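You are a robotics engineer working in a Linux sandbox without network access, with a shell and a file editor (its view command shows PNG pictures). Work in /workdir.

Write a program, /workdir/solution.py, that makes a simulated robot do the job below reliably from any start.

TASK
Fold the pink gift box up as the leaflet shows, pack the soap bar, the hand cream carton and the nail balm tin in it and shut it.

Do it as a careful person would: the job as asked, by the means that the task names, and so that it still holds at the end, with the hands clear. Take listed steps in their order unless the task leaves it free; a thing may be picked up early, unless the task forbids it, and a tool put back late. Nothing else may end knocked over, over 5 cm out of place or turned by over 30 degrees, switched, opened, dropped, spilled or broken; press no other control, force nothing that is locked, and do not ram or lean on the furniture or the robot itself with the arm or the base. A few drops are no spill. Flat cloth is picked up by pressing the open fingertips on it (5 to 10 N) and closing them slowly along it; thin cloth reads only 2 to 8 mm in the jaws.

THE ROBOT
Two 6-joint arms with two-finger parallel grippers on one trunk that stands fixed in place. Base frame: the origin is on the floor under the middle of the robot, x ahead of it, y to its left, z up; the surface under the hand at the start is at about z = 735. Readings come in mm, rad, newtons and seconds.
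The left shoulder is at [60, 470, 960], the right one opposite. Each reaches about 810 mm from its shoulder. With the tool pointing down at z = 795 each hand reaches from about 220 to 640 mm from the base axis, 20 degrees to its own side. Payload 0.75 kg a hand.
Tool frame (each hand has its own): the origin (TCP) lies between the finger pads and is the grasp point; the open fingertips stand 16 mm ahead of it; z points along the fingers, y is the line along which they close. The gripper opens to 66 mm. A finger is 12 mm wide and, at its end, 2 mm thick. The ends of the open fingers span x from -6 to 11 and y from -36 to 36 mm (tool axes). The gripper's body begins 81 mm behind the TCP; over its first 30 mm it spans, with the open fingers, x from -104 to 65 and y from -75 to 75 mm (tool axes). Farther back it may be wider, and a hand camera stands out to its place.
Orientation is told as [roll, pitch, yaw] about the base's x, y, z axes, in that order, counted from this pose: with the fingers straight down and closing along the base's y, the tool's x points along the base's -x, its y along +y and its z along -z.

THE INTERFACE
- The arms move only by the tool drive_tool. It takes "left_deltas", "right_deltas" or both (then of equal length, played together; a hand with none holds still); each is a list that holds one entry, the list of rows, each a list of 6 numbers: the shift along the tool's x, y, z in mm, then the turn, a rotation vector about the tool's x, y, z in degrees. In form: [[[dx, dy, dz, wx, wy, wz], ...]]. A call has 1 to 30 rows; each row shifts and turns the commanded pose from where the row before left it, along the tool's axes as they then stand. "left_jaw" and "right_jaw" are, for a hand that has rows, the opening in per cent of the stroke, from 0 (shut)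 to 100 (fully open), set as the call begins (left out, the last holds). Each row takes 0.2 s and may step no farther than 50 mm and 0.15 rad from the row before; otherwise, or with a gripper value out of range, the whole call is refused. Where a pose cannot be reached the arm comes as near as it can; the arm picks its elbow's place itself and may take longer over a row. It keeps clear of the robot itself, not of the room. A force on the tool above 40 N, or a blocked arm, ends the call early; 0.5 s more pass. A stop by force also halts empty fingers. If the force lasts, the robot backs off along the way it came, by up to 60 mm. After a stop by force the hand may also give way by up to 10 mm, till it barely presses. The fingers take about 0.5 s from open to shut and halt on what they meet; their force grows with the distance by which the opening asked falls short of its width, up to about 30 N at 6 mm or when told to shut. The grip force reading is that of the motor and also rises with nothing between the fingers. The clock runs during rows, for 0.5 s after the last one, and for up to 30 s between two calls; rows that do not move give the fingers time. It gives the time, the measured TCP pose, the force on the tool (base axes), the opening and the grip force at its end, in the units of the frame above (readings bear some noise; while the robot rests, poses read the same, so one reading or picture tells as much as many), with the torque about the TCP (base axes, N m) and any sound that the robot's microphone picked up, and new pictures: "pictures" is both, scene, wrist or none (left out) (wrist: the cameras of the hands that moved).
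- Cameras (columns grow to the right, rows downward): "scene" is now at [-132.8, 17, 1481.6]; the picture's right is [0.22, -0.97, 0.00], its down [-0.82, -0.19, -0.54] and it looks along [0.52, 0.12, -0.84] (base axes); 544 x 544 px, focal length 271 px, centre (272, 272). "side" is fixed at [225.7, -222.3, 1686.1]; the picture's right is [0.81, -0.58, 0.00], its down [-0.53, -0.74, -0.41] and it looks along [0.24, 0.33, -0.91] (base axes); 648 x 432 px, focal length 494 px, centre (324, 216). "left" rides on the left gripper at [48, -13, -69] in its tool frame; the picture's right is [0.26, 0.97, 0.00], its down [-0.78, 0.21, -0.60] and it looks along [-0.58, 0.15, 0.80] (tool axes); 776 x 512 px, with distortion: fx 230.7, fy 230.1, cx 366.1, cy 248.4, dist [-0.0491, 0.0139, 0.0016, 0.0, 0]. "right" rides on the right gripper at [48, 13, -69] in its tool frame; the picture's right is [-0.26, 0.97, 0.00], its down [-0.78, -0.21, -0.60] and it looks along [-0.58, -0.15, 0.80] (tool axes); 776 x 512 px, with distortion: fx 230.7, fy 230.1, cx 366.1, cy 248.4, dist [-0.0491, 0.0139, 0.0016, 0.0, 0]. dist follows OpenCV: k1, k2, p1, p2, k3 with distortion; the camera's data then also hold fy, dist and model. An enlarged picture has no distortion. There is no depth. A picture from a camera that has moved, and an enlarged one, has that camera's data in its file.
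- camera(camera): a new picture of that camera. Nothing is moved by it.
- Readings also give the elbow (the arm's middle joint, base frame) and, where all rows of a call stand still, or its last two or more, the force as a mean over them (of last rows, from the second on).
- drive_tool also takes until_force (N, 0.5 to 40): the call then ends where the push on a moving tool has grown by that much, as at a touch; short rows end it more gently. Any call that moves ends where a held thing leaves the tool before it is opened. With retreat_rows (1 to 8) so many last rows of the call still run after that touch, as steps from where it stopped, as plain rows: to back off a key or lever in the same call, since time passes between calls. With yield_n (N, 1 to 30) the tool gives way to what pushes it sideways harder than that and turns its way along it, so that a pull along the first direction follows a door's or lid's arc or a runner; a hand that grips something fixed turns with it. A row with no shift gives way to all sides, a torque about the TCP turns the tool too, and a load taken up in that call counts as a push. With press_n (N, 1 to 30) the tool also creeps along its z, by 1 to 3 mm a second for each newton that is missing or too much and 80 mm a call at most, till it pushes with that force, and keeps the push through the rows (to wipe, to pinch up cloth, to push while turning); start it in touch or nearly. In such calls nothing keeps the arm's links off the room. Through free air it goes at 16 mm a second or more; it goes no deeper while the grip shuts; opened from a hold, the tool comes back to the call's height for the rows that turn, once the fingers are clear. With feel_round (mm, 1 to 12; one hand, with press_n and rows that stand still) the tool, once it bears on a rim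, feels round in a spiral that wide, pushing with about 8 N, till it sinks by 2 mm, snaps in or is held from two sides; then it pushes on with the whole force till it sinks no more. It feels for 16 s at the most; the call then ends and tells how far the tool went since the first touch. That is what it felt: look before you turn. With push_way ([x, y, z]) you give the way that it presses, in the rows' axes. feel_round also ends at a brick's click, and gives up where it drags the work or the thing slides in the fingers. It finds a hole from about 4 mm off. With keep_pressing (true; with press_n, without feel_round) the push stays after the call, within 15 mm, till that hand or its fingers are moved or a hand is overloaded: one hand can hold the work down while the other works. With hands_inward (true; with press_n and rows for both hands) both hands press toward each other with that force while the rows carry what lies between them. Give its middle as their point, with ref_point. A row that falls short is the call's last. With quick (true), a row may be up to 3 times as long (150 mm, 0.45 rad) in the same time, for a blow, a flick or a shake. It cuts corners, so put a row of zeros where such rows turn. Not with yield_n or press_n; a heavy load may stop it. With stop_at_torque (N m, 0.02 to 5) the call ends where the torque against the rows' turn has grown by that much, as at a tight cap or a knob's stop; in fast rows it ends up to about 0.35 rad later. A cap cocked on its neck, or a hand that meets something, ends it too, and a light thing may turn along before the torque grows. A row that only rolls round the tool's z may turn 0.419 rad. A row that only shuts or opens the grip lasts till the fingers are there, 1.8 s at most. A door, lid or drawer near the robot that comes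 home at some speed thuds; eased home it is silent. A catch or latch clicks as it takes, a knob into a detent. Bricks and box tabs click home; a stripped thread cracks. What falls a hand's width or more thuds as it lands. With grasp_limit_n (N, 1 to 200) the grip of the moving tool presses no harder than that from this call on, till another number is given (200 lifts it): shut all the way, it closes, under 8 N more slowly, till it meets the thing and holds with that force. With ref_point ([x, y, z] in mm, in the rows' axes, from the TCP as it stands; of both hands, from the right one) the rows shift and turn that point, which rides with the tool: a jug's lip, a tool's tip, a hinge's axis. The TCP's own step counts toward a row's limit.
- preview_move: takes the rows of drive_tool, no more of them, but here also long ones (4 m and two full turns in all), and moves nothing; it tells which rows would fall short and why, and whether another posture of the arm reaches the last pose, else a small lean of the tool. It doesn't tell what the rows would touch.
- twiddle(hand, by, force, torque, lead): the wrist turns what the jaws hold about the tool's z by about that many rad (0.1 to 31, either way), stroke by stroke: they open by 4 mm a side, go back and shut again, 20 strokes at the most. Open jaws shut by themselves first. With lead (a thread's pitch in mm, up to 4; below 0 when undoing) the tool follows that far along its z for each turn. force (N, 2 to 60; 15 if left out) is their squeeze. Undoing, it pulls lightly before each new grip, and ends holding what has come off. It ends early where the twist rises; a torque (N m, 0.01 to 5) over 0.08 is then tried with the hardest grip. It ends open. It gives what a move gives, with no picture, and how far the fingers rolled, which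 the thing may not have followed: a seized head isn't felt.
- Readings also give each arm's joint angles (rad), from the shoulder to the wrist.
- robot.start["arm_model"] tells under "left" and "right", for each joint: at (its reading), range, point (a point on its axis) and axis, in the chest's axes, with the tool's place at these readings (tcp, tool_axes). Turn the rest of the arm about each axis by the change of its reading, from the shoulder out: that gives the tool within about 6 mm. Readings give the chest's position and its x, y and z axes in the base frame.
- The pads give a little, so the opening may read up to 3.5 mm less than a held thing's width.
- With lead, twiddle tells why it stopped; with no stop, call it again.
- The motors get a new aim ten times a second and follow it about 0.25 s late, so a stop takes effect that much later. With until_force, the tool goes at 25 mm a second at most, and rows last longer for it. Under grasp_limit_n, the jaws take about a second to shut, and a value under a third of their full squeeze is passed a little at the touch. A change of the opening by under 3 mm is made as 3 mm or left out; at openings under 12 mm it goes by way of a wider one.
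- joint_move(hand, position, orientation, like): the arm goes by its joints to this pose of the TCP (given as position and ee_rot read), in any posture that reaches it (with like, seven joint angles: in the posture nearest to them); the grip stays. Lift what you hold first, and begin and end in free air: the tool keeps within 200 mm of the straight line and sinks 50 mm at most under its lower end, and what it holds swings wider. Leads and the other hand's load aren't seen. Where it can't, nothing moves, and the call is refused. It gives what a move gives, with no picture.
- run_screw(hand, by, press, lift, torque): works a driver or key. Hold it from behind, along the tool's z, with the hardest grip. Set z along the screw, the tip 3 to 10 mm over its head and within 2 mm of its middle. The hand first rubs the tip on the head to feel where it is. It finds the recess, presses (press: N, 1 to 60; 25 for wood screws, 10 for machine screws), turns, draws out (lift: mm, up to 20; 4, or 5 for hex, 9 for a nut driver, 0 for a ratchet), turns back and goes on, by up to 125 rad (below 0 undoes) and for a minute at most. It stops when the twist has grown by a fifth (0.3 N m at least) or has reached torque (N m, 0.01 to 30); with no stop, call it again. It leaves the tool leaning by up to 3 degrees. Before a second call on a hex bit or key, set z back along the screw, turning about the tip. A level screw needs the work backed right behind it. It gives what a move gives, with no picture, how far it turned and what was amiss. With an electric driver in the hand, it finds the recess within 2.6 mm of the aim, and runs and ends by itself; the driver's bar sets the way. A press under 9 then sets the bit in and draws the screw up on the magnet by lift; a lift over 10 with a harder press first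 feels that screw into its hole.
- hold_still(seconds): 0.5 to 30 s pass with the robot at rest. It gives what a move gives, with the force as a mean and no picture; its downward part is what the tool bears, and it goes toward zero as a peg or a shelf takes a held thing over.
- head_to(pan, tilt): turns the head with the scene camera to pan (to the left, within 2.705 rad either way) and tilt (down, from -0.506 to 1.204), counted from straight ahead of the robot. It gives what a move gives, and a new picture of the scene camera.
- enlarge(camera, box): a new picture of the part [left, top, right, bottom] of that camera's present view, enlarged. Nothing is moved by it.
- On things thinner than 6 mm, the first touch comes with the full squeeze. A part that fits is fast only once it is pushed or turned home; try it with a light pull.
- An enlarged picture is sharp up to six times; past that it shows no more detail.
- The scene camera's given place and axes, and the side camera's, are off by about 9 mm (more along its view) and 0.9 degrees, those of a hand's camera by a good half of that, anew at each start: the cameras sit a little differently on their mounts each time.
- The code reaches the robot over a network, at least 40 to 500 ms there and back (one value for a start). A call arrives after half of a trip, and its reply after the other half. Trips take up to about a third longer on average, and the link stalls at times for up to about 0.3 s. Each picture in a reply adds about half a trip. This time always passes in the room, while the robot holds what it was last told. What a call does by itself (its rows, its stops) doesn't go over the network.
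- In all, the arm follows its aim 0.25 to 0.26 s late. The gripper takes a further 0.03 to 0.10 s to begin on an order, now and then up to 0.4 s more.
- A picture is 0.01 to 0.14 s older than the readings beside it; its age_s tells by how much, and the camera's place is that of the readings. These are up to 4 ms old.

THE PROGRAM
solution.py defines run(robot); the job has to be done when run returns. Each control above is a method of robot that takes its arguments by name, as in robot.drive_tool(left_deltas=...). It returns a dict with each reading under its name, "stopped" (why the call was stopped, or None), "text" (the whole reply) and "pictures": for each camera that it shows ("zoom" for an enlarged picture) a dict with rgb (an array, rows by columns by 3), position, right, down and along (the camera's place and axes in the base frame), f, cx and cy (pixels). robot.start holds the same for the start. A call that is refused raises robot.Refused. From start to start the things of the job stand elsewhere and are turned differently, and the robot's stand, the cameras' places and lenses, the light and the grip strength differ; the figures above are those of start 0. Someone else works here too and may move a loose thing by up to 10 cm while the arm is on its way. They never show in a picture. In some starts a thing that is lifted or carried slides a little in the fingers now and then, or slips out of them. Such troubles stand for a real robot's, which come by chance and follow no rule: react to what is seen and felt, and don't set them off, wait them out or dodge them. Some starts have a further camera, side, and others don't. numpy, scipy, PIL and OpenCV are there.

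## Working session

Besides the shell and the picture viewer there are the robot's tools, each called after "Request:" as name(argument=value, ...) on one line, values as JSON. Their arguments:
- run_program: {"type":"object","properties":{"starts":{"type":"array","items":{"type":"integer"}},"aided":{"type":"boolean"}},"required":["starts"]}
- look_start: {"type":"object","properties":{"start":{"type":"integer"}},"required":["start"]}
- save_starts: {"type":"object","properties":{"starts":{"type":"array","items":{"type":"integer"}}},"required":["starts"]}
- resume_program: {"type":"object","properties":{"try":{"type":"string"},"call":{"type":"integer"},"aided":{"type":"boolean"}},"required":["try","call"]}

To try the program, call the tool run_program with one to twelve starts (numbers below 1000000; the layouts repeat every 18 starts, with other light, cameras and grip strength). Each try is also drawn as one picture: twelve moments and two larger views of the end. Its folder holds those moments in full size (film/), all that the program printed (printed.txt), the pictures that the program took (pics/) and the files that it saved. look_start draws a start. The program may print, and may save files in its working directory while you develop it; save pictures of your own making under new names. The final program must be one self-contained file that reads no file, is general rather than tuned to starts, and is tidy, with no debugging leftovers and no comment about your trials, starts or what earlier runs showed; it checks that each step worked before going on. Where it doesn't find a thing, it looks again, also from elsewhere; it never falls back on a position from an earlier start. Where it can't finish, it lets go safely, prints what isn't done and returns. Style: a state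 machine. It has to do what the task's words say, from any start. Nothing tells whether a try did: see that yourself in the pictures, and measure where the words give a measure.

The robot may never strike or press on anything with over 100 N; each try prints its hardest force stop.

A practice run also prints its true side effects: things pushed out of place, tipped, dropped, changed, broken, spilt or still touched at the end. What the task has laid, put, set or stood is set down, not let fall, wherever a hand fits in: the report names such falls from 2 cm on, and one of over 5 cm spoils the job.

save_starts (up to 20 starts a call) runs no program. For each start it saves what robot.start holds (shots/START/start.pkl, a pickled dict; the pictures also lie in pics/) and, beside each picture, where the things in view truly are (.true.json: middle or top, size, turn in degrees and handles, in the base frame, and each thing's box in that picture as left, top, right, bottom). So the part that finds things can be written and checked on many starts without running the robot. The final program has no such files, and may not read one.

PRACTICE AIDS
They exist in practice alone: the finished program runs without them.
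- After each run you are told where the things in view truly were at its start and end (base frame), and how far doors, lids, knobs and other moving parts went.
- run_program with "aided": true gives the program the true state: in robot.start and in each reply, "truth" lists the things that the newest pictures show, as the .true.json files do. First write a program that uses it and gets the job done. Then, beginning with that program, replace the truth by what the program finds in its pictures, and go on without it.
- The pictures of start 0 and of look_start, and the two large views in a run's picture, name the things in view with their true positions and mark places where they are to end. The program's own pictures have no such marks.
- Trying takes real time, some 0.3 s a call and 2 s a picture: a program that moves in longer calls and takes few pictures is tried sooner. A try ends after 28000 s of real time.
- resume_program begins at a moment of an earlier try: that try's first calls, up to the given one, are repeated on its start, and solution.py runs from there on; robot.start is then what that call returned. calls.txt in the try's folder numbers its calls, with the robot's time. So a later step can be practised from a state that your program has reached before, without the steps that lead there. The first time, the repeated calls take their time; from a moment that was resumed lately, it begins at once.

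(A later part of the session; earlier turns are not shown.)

```bash
cd /workdir && cat src/m_job.py
```

```text
# ---------------------------------------------------------------- doing one step

FEW_STATIONS, ALL_STATIONS = ([box_pose(*station) for station in product(
    range(267, 451, 12 * step), range(-84, 421, 16 * step), range(-172, 21, 8 * step))] for step in (2, 1))
EASY, DRAG_COST, HOPELESS = 7.0, 3.0, 40.0


class Worker(Watcher):
    """Does a move where the box lies, or first drags the box to a place that suits the move better."""

    def attempt(self, *moves):
        """Does the easiest of the moves, or a drag in its stead, and looks at the outcome."""
        cost, plans, move = min(((*self.team(move, self.carton.pose, HOPELESS), move) for move in moves),
                                key=lambda choice: choice[0])
        self.say(move.what, "costs", round(cost, 1))
        cost += HOPELESS * self.is_trapped()
        if cost > EASY and any(self.carton.angles[wall] > 60 for wall in SIDES):
            plans = self.find_station(move, FEW_STATIONS, min(cost - DRAG_COST, HOPELESS)) or plans \
                or self.find_station(move, ALL_STATIONS, HOPELESS)
        if not plans:
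            raise Trouble(f"no hand can {move.what}")
        self.report(plans)
        self.tries[plans[0].move.what] += 1
        outcome = plans[0].move.outcome
        self.guesses = [outcome.at(self.carton.pose @ outcome.pose), self.carton]
        plans[0].move.perform(self, *plans)
        self.step_back(plans[0].arm)

    def step_back(self, first):
        self.park(first, self.other(first))
        self.look()

    def recover(self):
        """Lets go of whatever the hands hold, backs them off and looks afresh."""
        arms = sorted(self.arms.values(), key=lambda arm: -arm.true_pose()(TIP)[2])
        for arm in arms:
            pose = arm.true_pose()
            if pose(TIP)[2] < TABLE + 180:
                self.move(arm, jaw=max(arm.gap + 8, 16), push=NO_PUSH, rest=3, grasp_limit_n=FULL_GRIP)
                self.move(arm, drawn_back(pose, 35).shifted(25 * UP), speed=8)
        self.step_back(arms[0])

    def is_trapped(self):
        """Whether the tray lies on the blank."""
        return self.fixtures["tray"].distance(self.carton.points()) < 2

    def crowding(self, points, margin):
        """For each fixture and for the table's edge, how many of the points come within the margin."""
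        return np.array([(fixture.distances(points) < margin).sum() for fixture in self.fixtures.values()]
                        + [(on_grid(self.brink, points[points[:, 2] < TABLE + 8]) < margin).sum()])

    def find_station(self, move, stations, limit):
        """The plan for dragging the box to a near place where the move costs less than the limit."""
        points, best, patience = self.box.points()[::3], [], 150
        tray = self.carton.pose.inv() @ self.tray.pose if self.is_trapped() else None
        twists = np.array([self.home.twist_to(place) for place in stations])
        tolls = (twists[:, :3] ** 2).sum(1) / 130 ** 2 + 0.7 * twists[:, 5] ** 2
        for i in np.argsort(tolls):
            toll, place = tolls[i], stations[i]
            if toll >= limit or not patience:
                break
            if self.free(place(points[::8])) < 8 or self.crowding(place(points), 8).any():
                continue
            patience -= bool(best)
            cost = toll + self.team(move, place, limit - toll)[0]
            lane = cost < limit and self.find_lane(points, place)
            if lane:
                extra, plans = self.team(drag(self.box, lane, tray), self.carton.pose, min(HOPELESS, (limit - cost) / 0.2))
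                if plans:
                    limit, best = cost + 0.2 * extra - 0.7, plans
                    self.say("station", xyy(place), round(toll, 1), round(cost - toll, 1), round(extra, 1), len(stations))
        return best

    def find_lane(self, points, goal):
        """Places in the box frame that lead to the goal, along which the box runs into nothing."""
        here = self.carton.pose
        twist, shares = here.twist_to(goal), np.linspace(0, 1, 11)
        for hub, haste in product((60, 220, -100), (1, 2.5, 0.4)):
            hub = hub * Y_AXIS
            lane = [tool_pose(here(hub) + (goal(hub) - here(hub)) * share, rot(twist[3:] * share ** haste) @ here.R, hub)
                    for share in shares]
            if (np.diff([self.crowding(place(points), 4) for place in lane], axis=0) <= 0).all():
                return [here.inv() @ place for place in lane]
        return None

    def approach(self, plan, load=()):
        """Takes a hand to the start of a plan. The plan follows the box if that has shifted a little meanwhile."""
        self.travel(plan.arm, plan.path[0], None if len(load) else plan.way.gaps[0], load)
        tracker = self.tracker(self.carton)
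        if len(tracker.features(self.carton)[0]) > 70:
            found = tracker.refine(tracker.slide(self.carton), [])
            shift = np.linalg.norm((found.pose @ plan.way.poses[1]).p - plan.poses[1].p)
            self.hovered(tracker, found, shift)
            if shift > 8 or tracker.agreement(found) < 0.45:
                raise Trouble("the box is no longer where it was")
            self.carton = max((self.carton, found), key=tracker.score)
        plan.place = self.carton.pose
        return plan.poses

    def fetch(self, plan):
        self.travel(plan.arm, plan.path[0], plan.way.gaps[0])
        self.peek(plan)
        plan.move.perform(self, plan)
        del self.fixtures[plan.move.gift.name]


# ---------------------------------------------------------------- the job

EARS = [f"{side} {end} ear" for side in SIDES for end in ("front", "back")]
WINGS = [f"{side} wing" for side in SIDES]


class Job(Worker):
    """The states of the job. Each does one step and returns the next state; it moves on once its result is seen."""

    def __init__(self, robot):
        super().__init__(robot)
        self.tray, self.gifts = make_tray(), make_gifts()
        self.home = self.brink = None
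        self.tries = Counter()

    def short(self, names, angle):
        return [name for name in names if self.carton.angles[name] < angle]

    def survey(self):
        for arm in self.arms.values():
            arm.mount = find_mount(self.robot.start["pictures"][arm.side], arm.sign)[0]
            self.park(arm)
        self.turn_head(0.05, 0.92)
        view = self.zoom(vec(560, 120, TABLE), 640)
        self.carton = Carton(find_blank(view)[0])
        self.fixtures["easel"] = Solid(find_easel(view)[0](EASEL))
        if not self.calibrate():
            raise Trouble("the cameras don't agree on the blank")
        self.home = self.carton.pose
        view = self.zoom(vec(560, 120, TABLE), 640)
        self.fixtures["easel"] = Solid(find_easel(view)[0](EASEL))
        self.brink = find_brink(view)
        self.find_things()
        return self.fold_side_walls

    def fold_side_walls(self):
        walls = self.short(SIDES, 78)
        if not walls:
            return self.fold_ears
        self.attempt(*[Fold(self.box, wall, 150, 27.5) for wall in walls])
        return self.fold_side_walls

    def fold_ears(self):
        ears = self.short(EARS, 78)
        if not ears:
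            return self.fold_front_wall
        self.attempt(*[Lead.swivel(self.box, ear, 148) for ear in ears])
        return self.fold_ears

    def fold_front_wall(self):
        angles = self.carton.angles
        if angles["front"] == 90 and (self.clicks or self.tries["roll the front wall in"] > 2):
            return self.fold_back_wall
        if angles["front"] < 22:
            self.attempt(Lead.tip_forward(self.box, 66))
        elif angles["rim"] + angles["inner"] < 25:
            self.attempt(Curl(self.box))
        else:
            self.attempt(Roll(self.box))
        return self.fold_front_wall

    def fold_back_wall(self):
        if self.carton.angles["floor"] > 25:
            return self.fold_wings_and_flap
        self.attempt(Lead.rock("fold the back wall", self.box, 86, 42))
        return self.fold_back_wall

    def fold_wings_and_flap(self):
        moves = [Fold(self.box, wing, 162, 34) for wing in self.short(WINGS, 88)] \
            or [Fold(self.box, flap, 107, 22) for flap in self.short(["flap"], 45)]
        if not moves:
            return self.set_upright
        self.attempt(*moves)
        return self.fold_wings_and_flap

    def set_upright(self):
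        if not self.carton.angles["floor"]:
            return self.pack_gifts
        self.attempt(Lead.rock("set the box upright", self.box, 0))
        return self.set_upright

    def is_packed(self, gift):
        return (np.abs(self.carton.pose.inv()(gift.pose.p)[:2]) < (HALF_X, HALF_Y)).all()

    def pack_gifts(self):
        self.find_things()
        loose = [gift for gift in self.gifts if not self.is_packed(gift)]
        if not loose:
            return self.shut_lid
        packed = [(self.carton.pose.inv() @ gift.pose)(gift.corners) for gift in self.gifts if gift not in loose]
        gift = loose[0]
        picks = sorted((self.team(Pick(gift, side), gift.pose) for side in SIDES), key=lambda pick: pick[0])
        self.say("picks", [(round(cost, 1), plans and (plans[0].arm.side, plans[0].way.pitch)) for cost, plans in picks])
        moves = [Place(self.box, gift, plans[0], packed) for cost, plans in picks if cost < picks[0][0] + 3]
        if not moves:
            raise Trouble(f"no hand reaches the {gift.name}")
        self.attempt(*moves)
        return self.pack_gifts

    def shut_lid(self):
        if self.carton.angles["lid"] > 80:
            return None
        self.attempt(Shut(self.box))
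        return self.shut_lid
```

```bash
cd /workdir && cat src/a_base.py src/e_box.py
```

```text
import re
from collections import Counter
from functools import cached_property, lru_cache
from itertools import islice, product

import cv2
import numpy as np
from scipy.ndimage import gaussian_filter1d, map_coordinates
from scipy.optimize import least_squares
from scipy.spatial import ConvexHull
from scipy.spatial.distance import cdist
from scipy.spatial.transform import Rotation

TABLE = 735.0
SIDES = ("left", "right")
UP = np.array([0.0, 0.0, 1.0])
TOOL_DOWN = np.diag([-1.0, 1.0, -1.0])


class Trouble(Exception):
    """A step could not be done."""


def vec(*values):
    return np.array(values, float)


def unit(v):
    return np.asarray(v, float) / np.linalg.norm(v, axis=-1, keepdims=True)


def cross(a, b):
    return vec(a[1] * b[2] - a[2] * b[1], a[2] * b[0] - a[0] * b[2], a[0] * b[1] - a[1] * b[0])


def rot(w):
    return cv2.Rodrigues(np.array(w, float))[0]


def rotvec(R):
    s = 0.5 * vec(R[2, 1] - R[1, 2], R[0, 2] - R[2, 0], R[1, 0] - R[0, 1])
    sine, cosine = np.linalg.norm(s), 0.5 * (np.trace(R) - 1)
    if cosine < -0.9:
        return Rotation.from_matrix(R).as_rotvec()
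    return s if sine < 1e-9 else s / sine * np.arctan2(sine, cosine)


def turn(axis, degrees):
    return rot(unit(axis) * np.radians(degrees))


def sind(degrees):
    return np.sin(np.radians(degrees))


def cosd(degrees):
    return np.cos(np.radians(degrees))


def tand(degrees):
    return np.tan(np.radians(degrees))


def axes_of(z, y):
    """Tool axes with the fingers along z that close as nearly as can be along y."""
    z = unit(z)
    y = unit(y - z * (y @ z))
    return np.c_[cross(y, z), y, z]


def pointing(azimuth, lean=90):
    """The direction that leans from straight down toward an azimuth."""
    return vec(cosd(azimuth) * sind(lean), sind(azimuth) * sind(lean), -cosd(lean))


def bearing_of(v):
    return np.degrees(np.arctan2(v[1], v[0]))


class Pose:
    """A rigid placement: position p in mm and rotation R."""

    def __init__(self, p=(0, 0, 0), R=None):
        self.p = np.array(p, float)
        self.R = np.eye(3) if R is None else np.array(R, float)

    def __matmul__(self, other):
        return Pose(self.p + self.R @ other.p, self.R @ other.R)

    def __call__(self, points):
        return np.asarray(points, float) @ self.R.T + self.p

    def inv(self):
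        return Pose(-self.R.T @ self.p, self.R.T)

    def shifted(self, shift):
        return Pose(self.p + shift, self.R)

    def nudged(self, twist):
        return Pose(self.p + twist[:3], rot(twist[3:]) @ self.R)

    def twist_to(self, other):
        return np.r_[other.p - self.p, rotvec(other.R @ self.R.T)]


def pivot(point, axis, degrees):
    """The turn about an axis through a point."""
    R = turn(axis, degrees)
    return Pose(point - R @ point, R)


class View:
    """A picture with its lens and its place (axes: right, down, along)."""

    def __init__(self, picture, pose=None):
        self.rgb = picture["rgb"]
        self.size = self.rgb.shape[1::-1]
        self.focal = vec(picture["f"], picture.get("fy", picture["f"]))
        self.centre = vec(picture["cx"], picture["cy"])
        self.dist = picture.get("dist")
        axes = np.c_[picture["right"], picture["down"], picture["along"]]
        self.pose = pose or Pose(picture["position"], Rotation.from_matrix(axes).as_matrix())
        self.smooth = cv2.GaussianBlur(self.rgb.astype(np.float32), (0, 0), 0.8)
        self.light = self.smooth.mean(2)
        self.pink = self.tint(vec(1, -2, 1) / 3)

    def tint(self, weights):
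        """A difference of the colour channels, apart from brightness."""
        return self.smooth @ np.float32(weights) / (self.light + 10)

    def project(self, points, pose=None):
        pose = pose or self.pose
        local = (np.asarray(points, float) - pose.p) @ pose.R
        xy = local[..., :2] / np.maximum(local[..., 2:], 1.0)
        if self.dist is not None:
            k1, k2, p1, p2, _ = self.dist
            x, y = xy[..., 0], xy[..., 1]
            r2 = x * x + y * y
            gain = 1 + k1 * r2 + k2 * r2 * r2
            xy = np.stack([x * gain + 2 * p1 * x * y + p2 * (r2 + 2 * x * x),
                           y * gain + 2 * p2 * x * y + p1 * (r2 + 2 * y * y)], -1)
        return xy * self.focal + self.centre

    def shows(self, points, pose=None, margin=2):
        pose = pose or self.pose
        local = (np.asarray(points, float) - pose.p) @ pose.R
        uv = self.project(points, pose)
        ahead = np.linalg.norm(local, axis=-1) < 2.6 * local[..., 2]
        return ahead & (uv > margin).all(-1) & (uv < np.array(self.size) - margin).all(-1)

    def window(self, point, reach, pose):
        """The part of the picture that shows `reach` mm round a point."""
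        size = np.array(self.size)
        half = size / size[1] * np.clip(reach * self.focal[0] / max(1, (point - pose.p) @ pose.R[:, 2]), 40, size[1] / 2)
        middle = np.clip(self.project(point, pose), half, size - half)
        return np.r_[middle - half, middle + half]

    @staticmethod
    def sample(image, uv):
        return map_coordinates(image, [uv[..., 1] - 0.5, uv[..., 0] - 0.5], order=1, mode="nearest")


# ---------------------------------------------------------------- the blank
# Box frame: origin on the table under the floor's middle, x to the right, y toward the lid.

CARD = 1.5
HALF_X, HALF_Y, HEIGHT = 86.0, 59.5, 52.0
SET_SHARE = 0.615  # the share of a bend that a crease keeps


def both_halves(half):
    return half + [(-x, y) for x, y in reversed(half)]


def make_panels():
    """name: (parent, a point of the hinge, the hinge's axis, outline in the flat blank)."""
    panels = {
        "floor": (None, (0, 59.5), (-1, 0), both_halves([(86, -59.5), (86, 59.5)])),
        "front": ("floor", (0, -59.5), (-1, 0), both_halves([(86, -111.5), (86, -59.5)])),
        "rim": ("front", (0, -111.5), (-1, 0), both_halves([(84.4, -116.2), (84.4, -111.5)])),
        "inner": ("rim", (0, -116.2), (-1, 0), both_halves([(31, -167.1), (33, -169.2), (63, -169.2), (65, -167.1),
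                                                             (82, -167.1), (84.4, -116.2)])),
        "back": ("floor", (0, 59.5), (1, 0), both_halves([(86, 59.5), (86, 111.5)])),
        "lid": ("back", (0, 111.5), (1, 0), both_halves([(82.6, 111.5), (82.6, 224)])),
        "flap": ("lid", (0, 224), (1, 0), both_halves([(78.5, 224), (66.6, 269.3)])),
    }
    for side, s in (("left", -1), ("right", 1)):
        def mirrored(outline, sy=1):
            return [(s * x, sy * y) for x, y in outline][::s * sy]
        ear = [(88, 57.2), (137.2, 57.2), (137.3, 96.2), (127.3, 116.4), (88, 116.4)]
        wing = [(82.6, 117.2), (92.5, 119.9), (100.4, 125.2), (107.6, 132.9), (115.9, 144.4), (127.6, 167.3),
                (127.6, 203), (82.6, 220.5)]
        wall = [(86, -57.2), (138.5, -57.2), (138.5, 57.2), (86, 57.2)]
        panels[side] = ("floor", (s * 86, 0), (0, -s), mirrored(wall))
        panels[side + " front ear"] = (side, (0, -57.2), (-1, 0), mirrored(ear, -1))
        panels[side + " back ear"] = (side, (0, 57.2), (1, 0), mirrored(ear))
        panels[side + " wing"] = ("lid", (s * 82.6, 0), (0, -s), mirrored(wing))
    return panels


PANELS = make_panels()
OUTLINE = np.array(both_halves([
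    (31, -167.1), (33, -169.2), (63, -169.2), (65, -167.1), (82, -167.1), (84.4, -116.6), (88, -116.4),
    (127.3, -116.4), (137.3, -96.2), (137.2, -57), (138.5, -57), (138.5, 57), (137.2, 57), (137.3, 96.2),
    (127.3, 116.4), (88, 116.4), (82.6, 117.2), (92.5, 119.9), (100.4, 125.2), (107.6, 132.9), (115.9, 144.4),
    (127.6, 167.3), (127.6, 203), (82.6, 220.5), (78.5, 224), (66.6, 269.3)]))


def outline_samples(polygon, step=4.0):
    """Points along a counter-clockwise polygon, clear of its corners, with the edges' directions."""
    points, directions = [], []
    for a, b in zip(polygon, np.roll(polygon, -1, 0)):
        length = np.linalg.norm(b - a)
        if length > 8:
            for share in np.linspace(2.5 / length, 1 - 2.5 / length, max(2, int(length / step))):
                points.append(a + (b - a) * share)
                directions.append((b - a) / length)
    return np.array(points), np.array(directions)


def box_pose(x, y, yaw):
    return Pose((x, y, TABLE), turn(UP, yaw))


def panel_points(outline):
    """Points on a panel: close together along its rim, wider apart inside."""
    outline = np.array(outline, float)
    rim = [a + (b - a) * share for a, b in zip(outline, np.roll(outline, -1, 0))
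           for share in np.arange(0, 1, 4 / max(4, np.linalg.norm(b - a)))]
    (x0, y0), (x1, y1) = outline.min(0), outline.max(0)
    inside = [(x, y) for x in np.arange(x0 + 5, x1, 9) for y in np.arange(y0 + 5, y1, 9)
              if cv2.pointPolygonTest(outline.astype(np.float32), (x, y), True) > 2]
    return np.c_[rim + inside, np.zeros(len(rim + inside))]


PANEL_POINTS = {name: panel_points(panel[3]) for name, panel in PANELS.items()}


class Carton:
    """The box: its place and the angle of each crease, from 0 (flat) to 90 degrees (folded).

    The floor's angle is that by which the box is rocked back onto its lid."""

    def __init__(self, pose, angles=None):
        self.pose = pose
        self.angles = dict(angles or dict.fromkeys(PANELS, 0.0))
        self.frames = {None: pose @ Pose(UP * CARD / 2)}

    def bent(self, changes):
        return Carton(self.pose, {**self.angles, **changes})

    def at(self, pose):
        return Carton(pose, self.angles)

    def frame(self, name):
        """Takes a panel's points of the flat blank to where they are now."""
        if name not in self.frames:
            parent, point, axis, _ = PANELS[name]
            self.frames[name] = self.frame(parent) @ pivot(vec(*point, 0), vec(*axis, 0), self.angles[name])
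        return self.frames[name]

    def points(self, names=PANELS):
        return np.vstack([self.frame(name)(PANEL_POINTS[name]) for name in names])


def fit_flat(view, box, radii):
    """The camera's pose from the flat blank's outline: pose, weight matrix, number of edge points met."""
    flat, directions = outline_samples(OUTLINE)
    points = box(np.c_[flat, np.full(len(flat), CARD)])
    onward = points + np.c_[directions, np.zeros(len(flat))] @ box.R.T
    x = np.zeros(6)
    for radius in radii:
        pose = view.pose.nudged(x)
        uv = view.project(points, pose)
        normals = unit(view.project(onward, pose) - uv + 1e-9)[:, ::-1] * (-1, 1)
        offsets = np.arange(-radius - 4, radius + 4.1, 0.5)
        lines = uv[:, None] + offsets[:, None] * normals[:, None]
        pink, light = view.sample(view.pink, lines), view.sample(view.light, lines)
        drop = (pink[:, 4:-12] + pink[:, 6:-10] - pink[:, 10:-6] - pink[:, 12:-4]) / 2
        drop[(light[:, 16:] < 80) | (light[:, :-16] < 80)] = 0
        strength, shift = steepest(drop, offsets[8:-8])
        seen = (strength > 0.018) & view.shows(points, pose, radius + 4)
        edges = uv + shift[:, None] * normals

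        def misfit(x):
            across = ((view.project(points[seen], view.pose.nudged(x)) - edges[seen]) * normals[seen]).sum(1)
            return np.r_[across, x[:3] / 30, x[3:] / 0.1]
        fit = least_squares(misfit, x, loss="soft_l1" if radius > 6 else "cauchy", f_scale=max(0.5, radius / 8),
                            x_scale=[1, 1, 1, 0.005, 0.005, 0.005])
        x = fit.x
    spread = 0.25 * np.linalg.inv(fit.jac.T @ fit.jac) + np.diag([0.3] * 3 + [0.001] * 3) ** 2
    return view.pose.nudged(x), np.linalg.cholesky(np.linalg.inv(spread)).T, int((np.abs(fit.fun[:-6]) < 1).sum())
```

```bash
cd /workdir && cat src/j_track.py src/k_watch.py
```

```text
# ---------------------------------------------------------------- following the box in the pictures

def edge_samples(name):
    """Points on a panel's cut edges and on its own crease, each with a step onward and one outward, and which lie on the crease."""
    points, directions = outline_samples(np.array(PANELS[name][3], float))

    def on_crease(panel):
        _, point, axis, outline = PANELS[panel]
        along = np.array(outline) @ axis
        return (np.abs((points - point) @ axis[::-1]) < 0.1) & (along.min() < points @ axis) & (points @ axis < along.max())
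    own = ~np.any([on_crease(child) & (PANELS[child][0] == name) for child in PANELS], axis=0)
    samples = np.stack([points, points + directions, points + directions[:, ::-1] * (1, -1) * ~on_crease(name)[:, None]], 1)
    return np.pad(samples[own], ((0, 0), (0, 0), (0, 1))), on_crease(name)[own]


EDGE_SAMPLES = {name: edge_samples(name) for name in PANELS if name != "floor"}
FACE_SAMPLES = {name: points[(points[:, :2] @ PANEL_EDGES[name][:, :2].T + PANEL_EDGES[name][:, 2] < -4).all(1)][::2]
                for name, points in PANEL_POINTS.items()}
CREASES = [name for name in PANELS if name not in ("floor", "inner")]


def with_crease(carton, name, angle):
    """The rim's two creases count as one, and a box that lies on its back rocks with the back crease."""
    if name == "rim":
        return curled(carton, carton.angles["front"], min(angle, 180))
    return carton.bent({"floor": angle, name: angle} if name == "back" and carton.angles["floor"] else {name: angle})


def crease_of(carton, name):
    return carton.angles[name] + (name == "rim") * carton.angles["inner"]


def free_creases(carton, loose):
    """The creases worth measuring: not those that were never bent, nor those that the tabs or the table hold."""
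    angles = carton.angles
    held = [name for name in CREASES if angles["front"] == 90 and name in LOCKED] + ["lid"] * bool(angles["floor"])
    return [name for name in CREASES if name not in held and (name in loose or max(angles[name], angles[PANELS[name][0]]) > 8)]


class Tracker:
    """Fits the box's place and creases to the edges and the pink of one picture."""

    def __init__(self, view, bulks):
        self.view, self.eye, self.balls = view, view.pose.p, np.vstack(bulks) - view.pose.p
        logs = np.log(view.smooth + 50)
        down, right = np.gradient(logs, axis=(0, 1))
        tensor = cv2.GaussianBlur(np.dstack([(down * down).sum(2), (right * down).sum(2), (right * right).sum(2)]), (0, 0), 0.8)
        energy = tensor[..., 0] + tensor[..., 2] + 1e-9
        step, ridge = (cv2.morphologyEx(image, cv2.MORPH_TOPHAT, np.ones((5, 5))) for image in (np.sqrt(energy), logs[..., 1]))
        low, high = np.percentile(view.pink, (25, 93))
        self.sharp = np.dstack([tensor * (step / (step + 0.015) / energy)[..., None], ridge ** 2 / (ridge ** 2 + 0.008)])
        self.soft = 2 * cv2.GaussianBlur(self.sharp, (0, 0), 3)
        self.pink = np.float32(np.clip((view.pink - low) / (high - low) / 0.25 - 1, 0, 1))

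    def unhidden(self, points):
        """Which points are in the picture and behind neither the platform nor an arm."""
        rays = points - self.eye
        over_deck = self.eye[0] + rays[:, 0] * np.minimum(1, (DECK - self.eye[2]) / rays[:, 2])
        along = unit(rays) @ self.balls.T
        behind = (self.balls ** 2).sum(1) - along ** 2 < (np.resize(RADII, len(self.balls)) + 6) ** 2
        return self.view.shows(points) & (over_deck > DECK_FRONT + 6) & ~behind.any(1)

    def edges(self, carton):
        """Points along all edges, on the card's face that is toward the camera or else on top of it."""
        edges = []
        for name, (samples, _) in EDGE_SAMPLES.items():
            frame = carton.frame(name)
            facing = np.clip(4 * unit(self.eye - frame(samples[0, 0])) @ frame.R[:, 2], -1, 1)
            sideways = 1 - np.maximum(0, (samples[:, 2:] - samples[:, :1]) @ frame.R[2])
            edges.append(frame(samples + facing * sideways[..., None] * CARD / 2 * UP))
        return np.vstack(edges)

    def visible(self, carton, edges):
        seen = np.concatenate([~on_crease | (carton.angles[name] > 25) for name, (_, on_crease) in EDGE_SAMPLES.items()])
        for name, sides in PANEL_EDGES.items():
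            back = carton.frame(name).inv()
            points, eye = back(edges[:, 0]), back(self.eye)
            hits = points[:, :2] + (eye - points)[:, :2] * (points[:, 2:] / (points[:, 2:] - eye[2]))
            seen &= (points[:, 2] * np.sign(eye[2]) > -0.5) | (hits @ sides[:, :2].T + sides[:, 2] > 1.5).any(1)
        return seen & self.unhidden(edges[:, 0])

    def features(self, carton):
        """The points on edges and on faces that the camera should see."""
        edges = self.edges(carton)
        faces = np.vstack([carton.frame(name)(points) for name, points in FACE_SAMPLES.items()])
        return edges[self.visible(carton, edges)], faces[self.unhidden(faces)]

    @staticmethod
    def sample(image, uv):
        return cv2.remap(image, np.float32(uv - 0.5).reshape(-1, uv.shape[-2], 2), None, cv2.INTER_LINEAR)

    def along(self, edges, image, offsets=0):
        """How clearly the picture has these edges; a cut edge that faces up shows as a bright line."""
        uv = self.view.project(edges[..., :2, :])
        x, y = np.moveaxis(unit(uv[..., 1, :] - uv[..., 0, :] + 1e-9), -1, 0)
        yy, xy, xx, ridge = np.moveaxis(self.sample(image, uv[..., 0, :] + offsets), -1, 0)
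        return yy * x * x - 2 * xy * x * y + xx * y * y + ridge * np.maximum(0, edges[..., 2, 2] - edges[..., 0, 2])

    def support(self, edges, faces, image):
        return self.along(edges, image), self.sample(self.pink, self.view.project(faces))

    def score(self, carton):
        edges, faces = self.features(carton)
        if min(len(edges), len(faces)) < 5:
            return -np.inf
        lines, pinks = self.support(edges, faces, self.sharp)
        seen = unit(edges[:, 0] - self.eye) * np.linalg.norm(carton.pose.p - self.eye)
        crowd = np.maximum(0, 1 - cdist(seen, seen) / 5).sum(1)
        return ((lines - 0.2) / crowd).sum() + 0.3 * (pinks - 1).sum()

    def agreement(self, carton):
        """The share of the expected edges that the picture shows."""
        edges, faces = self.features(carton)
        return (self.support(edges, faces, self.sharp)[0] > 0.35).mean() if min(len(edges), len(faces)) > 20 else 0.0

    def slide(self, carton, reach=24, step=4):
        """The best place on a grid of shifts and turns; a turn counts by its way 150 mm from the middle."""
        edges, faces = self.features(carton)
        steps = np.arange(-reach, reach + 1, step)
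        shifts, best = np.array(list(product(steps, steps, [0]))), (-np.inf, Pose())
        for way in steps if min(len(edges), len(faces)) > 20 else ():
            spin = pivot(edges[:, 0].mean(0), UP, np.degrees(way / 150))
            lines, pinks = self.support(spin(edges[::3]) + shifts[:, None, None], spin(faces[::5]) + shifts[:, None], self.soft)
            scores = lines.mean(1) + 0.3 * pinks.mean(1)
            best = max(best, (scores.max(), spin.shifted(shifts[scores.argmax()])), key=lambda fit: fit[0])
        return carton.at(best[1] @ carton.pose)

    def bend(self, carton, name, reach):
        """The best angle of one crease; it takes some evidence to move it far."""
        start = crease_of(carton, name)
        turns = [turned for turned in range(-reach, reach + 1, 2) if -30 * ("ear" in name) <= start + turned <= 180] + [0]
        best = max(turns, key=lambda turned: self.score(with_crease(carton, name, start + turned))
                   - np.log1p((turned / 8) ** 2))
        return with_crease(carton, name, start + best)

    def refine(self, carton, creases):
        """Moves the box and the given creases together until its edges lie on the nearest ones of the picture."""
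        def changed(x):
            moved = carton.at(carton.pose.nudged(vec(x[0], x[1], 0, 0, 0, x[2] / 150)))
            for name, turned in zip(creases, x[3:]):
                moved = with_crease(moved, name, crease_of(carton, name) + turned)
            return moved
        x = np.zeros(3 + len(creases))
        for radius in (6, 3, 2):
            edges = self.edges(changed(x))
            seen, uv = self.visible(changed(x), edges), self.view.project(edges)
            normals, offsets = unit(uv[:, 1] - uv[:, 0] + 1e-9)[:, ::-1] * (1, -1), np.arange(-radius - 0.5, radius + 0.6, 0.5)
            strength, shift = steepest(self.along(edges[:, None], self.sharp, offsets[:, None] * normals[:, None]), offsets)
            seen, targets = seen & (strength > 0.3), uv[:, 0] + shift[:, None] * normals

            def misfit(x):
                across = ((self.view.project(self.edges(changed(x))[:, 0]) - targets) * normals).sum(1)
                return np.r_[across[seen], x[:3] / 30, np.tile(x[3:] / 10, 8)]
            x = least_squares(misfit, x, loss="cauchy", f_scale=radius / 3, max_nfev=6).x
        return changed(x)

    def fit(self, guess, loose):
        """The box near a guess, where the `loose` creases may stand at any angle."""
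        creases = free_creases(guess, loose)
        carton = self.refine(self.slide(guess), [])
        for name in creases:
            carton = self.bend(carton, name, 70) if name in loose else carton
        carton = self.refine(carton, creases)
        for name in creases:
            carton = self.bend(carton, name, 14)
        return self.refine(carton, creases)


# ---------------------------------------------------------------- looking

# Where a hand looks at the flat blank from: place in the box frame, lean away from the shoulder, lean aside, roll.
VIEWPOINTS = [((0, 90, 190), 15, 0, 0), ((-30, 60, 110), 20, 0, -60), ((10, 90, 120), 10, 25, 60),
              ((-50, 60, 110), 10, -25, 0), ((0, 130, 100), -5, 0, 0), ((50, 40, 120), 32, 12, 25)]


class Watcher(Planner):
    """Takes pictures and brings the arms and all cameras into one frame."""

    def __init__(self, robot):
        super().__init__(robot)
        self.head = View(robot.start["pictures"]["scene"])
        self.head_error = Pose()
        self.guesses = []
        for arm in self.arms.values():
            arm.lens = View(robot.start["pictures"][arm.side])

    def turn_head(self, pan, tilt):
        self.head = View(self.note(self.robot.head_to(pan=pan, tilt=tilt))["pictures"]["scene"])

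    def zoom(self, point, reach):
        """An enlarged picture of the scene camera that shows `reach` mm round a point."""
        pose = self.head_error @ self.head.pose
        return View(self.enlarged("scene", self.head.window(point, reach, pose)), pose)

    def enlarged(self, camera, box):
        return self.robot.enlarge(camera=camera, box=[int(edge) for edge in box])["pictures"]["zoom"]

    def glance(self, arm):
        """The upper half of a hand camera's view, joined from two crops: the dark fingers would overexpose the whole."""
        focal, centre, size = 300.0, vec(520, 345), (1080, 380)
        colours = weights = 1e-6
        for box in ((0, 0, 420, 277), (356, 0, 776, 277)):
            picture = self.enlarged(arm.side, box)
            scale = focal / picture["f"]
            warp = np.c_[scale * np.eye(2), centre - 0.5 - scale * (vec(picture["cx"], picture["cy"]) - 0.5)]
            weight = np.float32(np.bartlett(picture["rgb"].shape[1])[:, None] * np.ones(picture["rgb"].shape))
            colours = colours + cv2.warpAffine(weight * picture["rgb"], warp, size)
            weights = weights + cv2.warpAffine(weight, warp, size)
        return View({**picture, "rgb": np.uint8(colours / weights), "f": focal, "cx": centre[0], "cy": centre[1]},
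                    arm.camera_pose())

    def peer(self, arm, point, reach):
        """An enlarged picture of a hand camera that shows `reach` mm round a point."""
        pose = arm.camera_pose()
        return View(self.enlarged(arm.side, arm.lens.window(point, reach, pose)), pose)

    def tracker(self, carton, reach=250):
        points = carton.points()
        middle = np.maximum((points.min(0) + points.max(0)) / 2, (DECK_FRONT + 160, -np.inf, 0))
        return Tracker(self.zoom(middle, reach), [self.bulk(arm) for arm in self.arms.values()])

    def look(self):
        """Finds the box again: as the last move should have left it, as it was before, or somewhere round there."""
        guesses = self.guesses or [self.carton]
        loose = [name for name in CREASES if np.ptp([crease_of(guess, name) for guess in guesses]) > 1]
        for reach in (380, 380, 480):
            tracker = self.tracker(guesses[0])
            best = max((tracker.fit(guess, loose) for guess in guesses), key=tracker.score)
            best = best.bent(LOCKED) if best.angles["front"] > 83 else best  # only the tabs can hold it that steep
            self.seen(tracker, best, guesses)
            if tracker.agreement(best) > 0.6:
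                self.carton, self.guesses = best, []
                return
            tracker = self.tracker(guesses[0], reach)
            guesses = sorted((tracker.refine(tracker.slide(guess, reach / 3, reach / 48), []) for guess in guesses),
                             key=tracker.score, reverse=True)
        raise Trouble("the box can't be made out")

    def sight_blank(self, view):
        """A camera's pose in the frame of the flat blank with its weight, or None."""
        fits = [(box, *fit_flat(view, box, (30, 20, 12, 6, 3, 3))) for box in (self.carton.pose, find_blank(view)[0]) if box]
        box, pose, weight, count = max(fits, key=lambda fit: fit[3])
        self.say([fit[3] for fit in fits])
        return (box.inv() @ pose, weight) if count > 60 else None

    def visit(self, arm, spot, away, aside, roll):
        """Takes a hand to a viewpoint, or as near to it as it reaches well."""
        point = self.carton.pose(vec(arm.sign, 1, 1) * spot)
        bearing = bearing_of(point - arm.pivots[1])
        ways = []
        for back in range(-60, 300, 30):
            R = turn(UP, bearing) @ turn((1, 0, 0), aside) @ turn((0, 1, 0), -away - back / 10) \
                @ turn(UP, arm.sign * roll) @ TOOL_DOWN
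            pose = tool_pose(point - back * pointing(bearing), R)
            ways.append(Way([self.carton.pose.inv() @ pose], FULL_GAP, (back / 80) ** 2))
        plans = self.team(Move("look at the blank", ways, [Stage.of(self.box)], sides=[arm.side]), self.carton.pose)[1]
        for plan in plans:
            self.travel(arm, plan.path[0], FULL_GAP)
        return bool(plans)

    def fit_arms(self, sightings, guess):
        """Fits both arms' errors and the blank's place to the cameras' poses over the blank."""
        arms = list(self.arms.values())

        def unpack(x):
            box = guess.nudged(vec(20 * x[0], 20 * x[1], 0, 0, 0, 0.025 * x[2]))
            return box, dict(zip(arms, x[3:].reshape(2, -1) * ERROR_SPREAD))

        def misfit(x):
            box, errors = unpack(x)
            return np.concatenate([weight @ arm.camera_pose(q, errors[arm]).twist_to(box @ pose)
                                   for arm, q, pose, weight in sightings] + [x])
        start = np.concatenate([guess.twist_to(self.carton.pose)[[0, 1, 5]] / (20, 20, 0.025)]
                               + [arm.errors / ERROR_SPREAD for arm in arms])
        fit = least_squares(misfit, start, loss="soft_l1", f_scale=2.0, max_nfev=10)
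        box, errors = unpack(fit.x)
        self.carton = Carton(box)
        for arm in arms:
            arm.errors = errors[arm]
        return np.sqrt((fit.fun[:6 * len(sightings)].reshape(-1, 6) ** 2).mean(1))

    def calibrate(self):
        """Measures the arms and the scene camera against the flat blank; tells whether all of it agrees."""
        guess, sightings = self.carton.pose, []
        for arm in self.arms.values():
            for viewpoint in VIEWPOINTS:
                sighting = self.visit(arm, *viewpoint) and self.sight_blank(view := self.glance(arm))
                if sighting:
                    sightings.append((arm, arm.q, *sighting))
                    misses = self.fit_arms(sightings, guess)
                    self.say("cal", arm.side, view.pose.twist_to(self.carton.pose @ sighting[0])[:3], misses)
            self.park(arm)
            if sightings and misses.max() > 3:
                del sightings[misses.argmax()]
                misses = self.fit_arms(sightings, guess)
            if sum(sighting[0] is arm for sighting in sightings) < 4:
                return False
        self.head_error = Pose()
        view = self.zoom(self.carton.pose((0, 70, 0)), 250)
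        sighting = self.sight_blank(view)
        if sighting:
            self.head_error = self.carton.pose @ sighting[0] @ view.pose.inv()
        return bool(sighting) and misses.max() < 4
```

```bash
cd /workdir && cat src/g_scene.py src/i_pack.py
```

```text
# ---------------------------------------------------------------- things on the table

CELL = 4.0
GRID = np.stack(np.meshgrid(np.arange(-100, 1000, CELL), np.arange(-750, 800, CELL), indexing="ij"), -1)


def from_above(view, image, height=0.0):
    """An image laid out on the table's grid, and where the view shows the table unhidden by the robot."""
    points = np.dstack([GRID, np.full(GRID.shape[:2], TABLE + height)])
    uv = (view.project(points) - 0.5).astype(np.float32)
    light = cv2.remap(view.light, uv, None, cv2.INTER_LINEAR)
    share = min(1, (DECK - TABLE) / (view.pose.p[2] - TABLE))
    seen = view.shows(points) & (GRID[..., 0] + share * (view.pose.p[0] - GRID[..., 0]) > DECK_FRONT)
    seen &= cv2.erode(light, np.ones((3, 3))) > 0.33 * np.percentile(view.light, 75)
    return cv2.remap(image, uv, None, cv2.INTER_LINEAR), seen


def match_shape(votes, polygon, yaws, border):
    """The pose at which a polygon holds most of the votes and its border fewest, with a score up to 1."""
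    size = 2 * int((np.linalg.norm(polygon, axis=1).max() + border) / CELL) + 3
    best = (None, -np.inf)
    for yaw in yaws:
        inside = np.zeros((size, size), np.uint8)
        corners = (polygon @ turn(UP, yaw)[:2, :2].T / CELL + size // 2)[:, ::-1]
        cv2.fillPoly(inside, [np.round(corners * 16).astype(np.int32)], 1, shift=4)
        shape = 2.0 * inside - cv2.dilate(inside, np.ones((2 * int(border / CELL) + 1,) * 2))
        score = cv2.filter2D(np.float32(votes), -1, np.float32(shape / np.abs(shape).sum()), borderType=cv2.BORDER_CONSTANT)
        if score.max() > best[1]:
            best = (box_pose(*GRID[np.unravel_index(score.argmax(), score.shape)], yaw), score.max())
    return best


def find_blank(view):
    """The flat blank's rough pose, and how well its shape stands out in pink."""
    pink, seen = from_above(view, view.pink)
    if seen.sum() < 3000:
        return None, 0.0
    low, high = np.percentile(pink[seen], 25), np.sort(pink[seen])[-int(30000 / CELL ** 2)]
    votes = np.clip(2 * (pink - low) / max(0.02, high - low) - 1, -1, 1) * seen
    return match_shape(votes, OUTLINE, range(-180, 180, 2), 24)


class Thing:
    """A block with rounded upright edges, known by a tint: past given levels, or else past the table's."""

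    def __init__(self, name, size, radius, tint, levels=None, slot=None):
        self.name, self.size, self.tint, self.levels, self.slot = name, vec(*size), tint, levels, slot
        bearings = np.array([quarter + step for quarter in range(0, 360, 90) for step in (1, 23, 45, 67, 89)])
        rays = np.c_[cosd(bearings), sind(bearings)]
        self.outline = np.sign(rays) * (self.size[:2] / 2 - radius) + radius * rays
        self.corners = np.array([(*corner, z) for z in (0, size[2]) for corner in self.outline])
        self.round = 2 * radius == size[0]
        self.pose = None

    def solid(self):
        return Solid(self.pose(self.corners))

    def shade(self, view, distance):
        """The picture as +1 where it has this thing's tint, lettering filled in, and -1 elsewhere."""
        tint = view.tint(self.tint)
        low, high = self.levels or np.median(tint) + vec(0.015, 0.075)
        letters = np.ones((2 * int(3 * view.focal[0] / distance) + 1,) * 2)
        return cv2.morphologyEx(np.clip(2 * (tint - low) / (high - low) - 1, -1, 1), cv2.MORPH_CLOSE, letters)

    def search(self, view, foot, allowed=True):
        """The likeliest pose with the foot that high over the table, and its score."""
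        votes, seen = from_above(view, self.shade(view, view.pose.p[2] - TABLE), foot + self.size[2] / 2)
        yaws = [0] if self.round else range(0, 180, 6)
        pose, score = match_shape(np.where(allowed, votes * seen, -1), self.outline, yaws, 12)
        return pose.shifted(UP * foot), score

    def fit(self, view, pose):
        """Moves the pose until the outline lies on the picture's edges; also gives the share of it that does."""
        distance = np.linalg.norm(pose.p - view.pose.p)
        shade, scale = self.shade(view, distance), view.focal[0] / distance
        for reach in (10, 6, 3, 3):
            corners = pose(self.corners)
            uv = view.project(corners)
            hull = ConvexHull(uv).vertices
            hull = np.r_[hull, hull[0]]
            sides = np.diff(uv[hull], axis=0)
            way = np.r_[0, np.cumsum(np.linalg.norm(sides, axis=1))]
            marks = (np.arange(80) + 0.5) / 80 * way[-1]
            points = pose.inv()(np.stack([np.interp(marks, way, axis) for axis in corners[hull].T], 1))
            normals = unit(sides)[np.searchsorted(way, marks) - 1, ::-1] * (1, -1) * scale
            offsets = np.arange(-reach - 1.5, reach + 1.6, 0.5)
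            uv = view.project(pose(points))
            lines = uv[:, None] + offsets[:, None] * normals[:, None]
            falling = -5 * gaussian_filter1d(view.sample(shade, lines), 2, order=1)
            lit = view.sample(view.light, lines) > 70
            drop, shift = steepest(falling[:, 3:-3] * lit[:, 6:], offsets[3:-3])
            seen = (drop > 0.5) & view.shows(pose(points))

            def misfit(x):
                moved = view.project(pose.nudged(vec(x[0], x[1], 0, 0, 0, x[2] / 30))(points)) - uv
                return np.r_[((moved * normals).sum(1) / scale ** 2 - shift)[seen], x / 20]
            fit = least_squares(misfit, np.zeros(3), loss="soft_l1", f_scale=0.7)
            pose = pose.nudged(vec(fit.x[0], fit.x[1], 0, 0, 0, fit.x[2] / 30))
        return pose, (np.abs(fit.fun[:-3]) < 2).sum() / len(points)


def make_tray():
    return Thing("tray", (180, 200, 9), 10, (0.15, 0.85, -1))


def make_gifts():
    """The gifts in the order of packing; the last pair tells how far from the box's middle each is to lie, and its turn."""
    return [Thing("hand cream carton", (90, 28, 20), 0.5, (0.15, -1, 0.85), (0.02, 0.2), (10, 90)),
            Thing("soap bar", (62, 40, 20), 3, (-0.9, 1, -0.1), (0.0, 0.12), (44, 0)),
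            Thing("nail balm tin", (40, 40, 18), 20, (0.6, 0.4, -1), (0.28, 0.45), (54, 0))]


# The leaflet's drawings on its leaning sheet: across from the middle, up from the lower edge, width and height.
DRAWINGS = np.array([(-99, 51, 97, 75), (101, 47, 51, 71), (-146, 142, 86, 52), (-52, 139, 60, 62), (46, 137, 59, 73),
                     (150, 141, 87, 68), (-148, 220, 87, 44), (-48, 229, 82, 38), (49, 229, 80, 37), (154, 228, 86, 40)])
SHEET = np.array([(1, 0, 0), (0, sind(27), cosd(27))])
EASEL = np.array([(x, y, z) for x in (-210, 210) for y, z in ((0, 0), (135, 265), (193, 0))], float)


def find_easel(view):
    """The pose of the leaflet's lower edge, from the pattern of its pink drawings, and a score up to 1."""
    rays = np.c_[cosd(np.arange(0, 360, 60)), sind(np.arange(0, 360, 60))]
    inner, outer = ((DRAWINGS[:, None, :2] + rays * (DRAWINGS[:, None, 2:] * share + margin)).reshape(-1, 2) @ SHEET
                    for share, margin in ((0.28, 0), (0.5, 9)))
    lit = view.light > 0.4 * np.percentile(view.light, 75)
    votes = np.clip((view.pink - np.median(view.pink[lit])) / 0.04, 0, 1) * lit
    best = (vec(700, 200, -60), -np.inf)
    for spread, counts in (((300, 620, 90), (41, 83, 31)), ((20, 20, 6), (11, 11, 9))):
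        xs, ys, yaws = (np.linspace(at - wide, at + wide, count) for at, wide, count in zip(best[0], spread, counts))
        places = np.array([(x, y, TABLE) for x in xs for y in ys])
        for yaw in yaws:
            points = places[:, None] + np.vstack([inner, outer]) @ turn(UP, yaw).T
            samples = view.sample(votes, view.project(points)) * view.shows(points)
            scores = samples[:, :len(inner)].mean(1) - samples[:, len(inner):].mean(1)
            if scores.max() > best[1]:
                best = (vec(*places[scores.argmax(), :2], yaw), scores.max())
    return box_pose(*best[0]), best[1]


def find_brink(view):
    """For each cell of the grid, how far it is from where the brown floor shows beyond the table's edge."""
    brown, seen = from_above(view, view.tint((0.5, 0.5, -1)))
    floor = cv2.morphologyEx(np.uint8((brown > 0.33) & seen), cv2.MORPH_OPEN, np.ones((15, 15)))
    floor = np.uint8(cv2.dilate(floor, np.ones((15, 15))) & (brown > 0.33) & seen)
    return cv2.distanceTransform(1 - floor, cv2.DIST_L2, 3) * CELL


def on_grid(values, points):
    cells = np.round((points[..., :2] - GRID[0, 0]) / CELL).astype(int)
    return values[tuple(np.moveaxis(np.clip(cells, 0, np.array(values.shape) - 1), -1, 0))]


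# ---------------------------------------------------------------- packing moves

GRASP_HEIGHT = 9.0
GENTLE_GRIP = 6
FLOOR_SPACE = np.array([(-77, -47), (77, 52)])


class Pick(Move):
    """Takes a gift by its two long faces; it is worked out in the gift's frame."""

    def __init__(self, gift, side):
        self.gift, ways = gift, []
        yaws = product(range(0, 360, 15), [0]) if gift.round else product((0, 180), range(-24, 25, 8))
        for (yaw, twist), pitch, roll in product(yaws, range(-52, 53, 4), (-10, -5, 0, 5, 10)):
            pose = tool_pose(GRASP_HEIGHT * UP, turn(UP, yaw + twist) @ turn(X_AXIS, roll) @ turn(Y_AXIS, pitch) @ TOOL_DOWN)
            ways.append(Way([drawn_back(pose, 25).shifted(28 * UP), pose], gift.size[1] + 20,
                            (pitch / 25) ** 2 + (twist / 9) ** 2 + (roll / 7) ** 2, pitch=pitch))
        super().__init__("pick up the " + gift.name, ways, [Stage(np.empty((0, 3)))] * 2, sides=[side])
        self.meets = ("tray", gift.name)

    def perform(self, job, plan):
        """From the hover pose: goes down, grips and lifts."""
        arm, (hover, grasp) = plan.arm, plan.poses
        above = grasp.nudged(0.4 * grasp.twist_to(hover))
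        job.move(arm, hover, above, speed=10, free=True)
        job.settle(arm, above, tries=2)
        job.move(arm, grasp, speed=5)
        job.move(arm, jaw=0, rest=9, grasp_limit_n=GENTLE_GRIP)
        job.probe(arm, "gripped")
        if abs(arm.gap - self.gift.size[1]) > 9:
            raise Trouble(f"the {self.gift.name} isn't between the jaws")
        arm.laden = True
        job.move(arm, grasp.shifted(12 * UP), speed=4)
        job.move(arm, hover, speed=8)
        job.probe(arm, "lifted")


class Place(Move):
    """Sets a gift down on the box's floor. If it hangs askew, the floor turns it level between the fingertips."""

    def __init__(self, box, gift, pick, packed):
        self.gift, ways = gift, []
        taken = [Solid(corners) for corners in packed]
        rim = np.c_[panel_points(gift.outline)[:, :2], np.full(len(panel_points(gift.outline)), GRASP_HEIGHT)]
        pitches = [pitch for pitch in range(-32, 33, 8) if abs(pitch - pick.way.pitch) <= 32]
        for x, y, yaw in product(range(-56, 57, 2), (-22, -10, 2, 14, 26), range(0, 360, 90)):
            seat = Pose((x, y, CARD), turn(UP, yaw))
            spot = seat(rim)
            if (np.clip(spot[:, :2], *FLOOR_SPACE) == spot[:, :2]).all() and all(other.distance(spot) > 3 for other in taken):
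                astray = ((abs(x) - gift.slot[0]) / 2) ** 2 + ((y - 2) / 25) ** 2 + 9 * (yaw % 180 != gift.slot[1])
                for pitch in pitches:
                    tilt = abs(pitch - pick.way.pitch)
                    pose = seat @ tool_pose(GRASP_HEIGHT * UP, turn(Y_AXIS, pitch) @ TOOL_DOWN)
                    ways.append(Way([pose.shifted((HEIGHT + 16 + gift.size[0] / 2 * sind(tilt)) * UP), pose], gift.size[1] + 8,
                                    12 * astray / (astray + 8) + (tilt / 20) ** 2))
        if not ways:
            raise Trouble(f"the box has no room for the {gift.name}")
        stage = Stage(np.vstack([box.points(PANELS.keys() - {"floor"})] + [other.edge_points(5) for other in taken]))
        super().__init__("pack the " + gift.name, ways, [stage] * 2, sides=[pick.arm.side])
        self.pick, self.outcome = pick, box

    def perform(self, job, plan):
        job.fetch(self.pick)
        load = self.pick.way.poses[1].inv()(Solid(self.gift.corners).edge_points(12))
        arm, (hover, seat) = plan.arm, job.approach(plan, load)
        job.probe(arm, "hover")
        job.settle(arm, hover, tries=2)
        job.move(arm, seat.shifted(24 * UP), speed=8, rest=0)
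        job.move(arm, seat.shifted(-0.5 * UP), speed=3)
        job.probe(arm, "seated")
        arm.laden = False
        job.move(arm, jaw=plan.way.gaps[1], rest=4)
        job.move(arm, seat.shifted(20 * UP), speed=5, rest=0)
        job.move(arm, hover, speed=12, grasp_limit_n=FULL_GRIP)
        job.probe(arm, "left")
```

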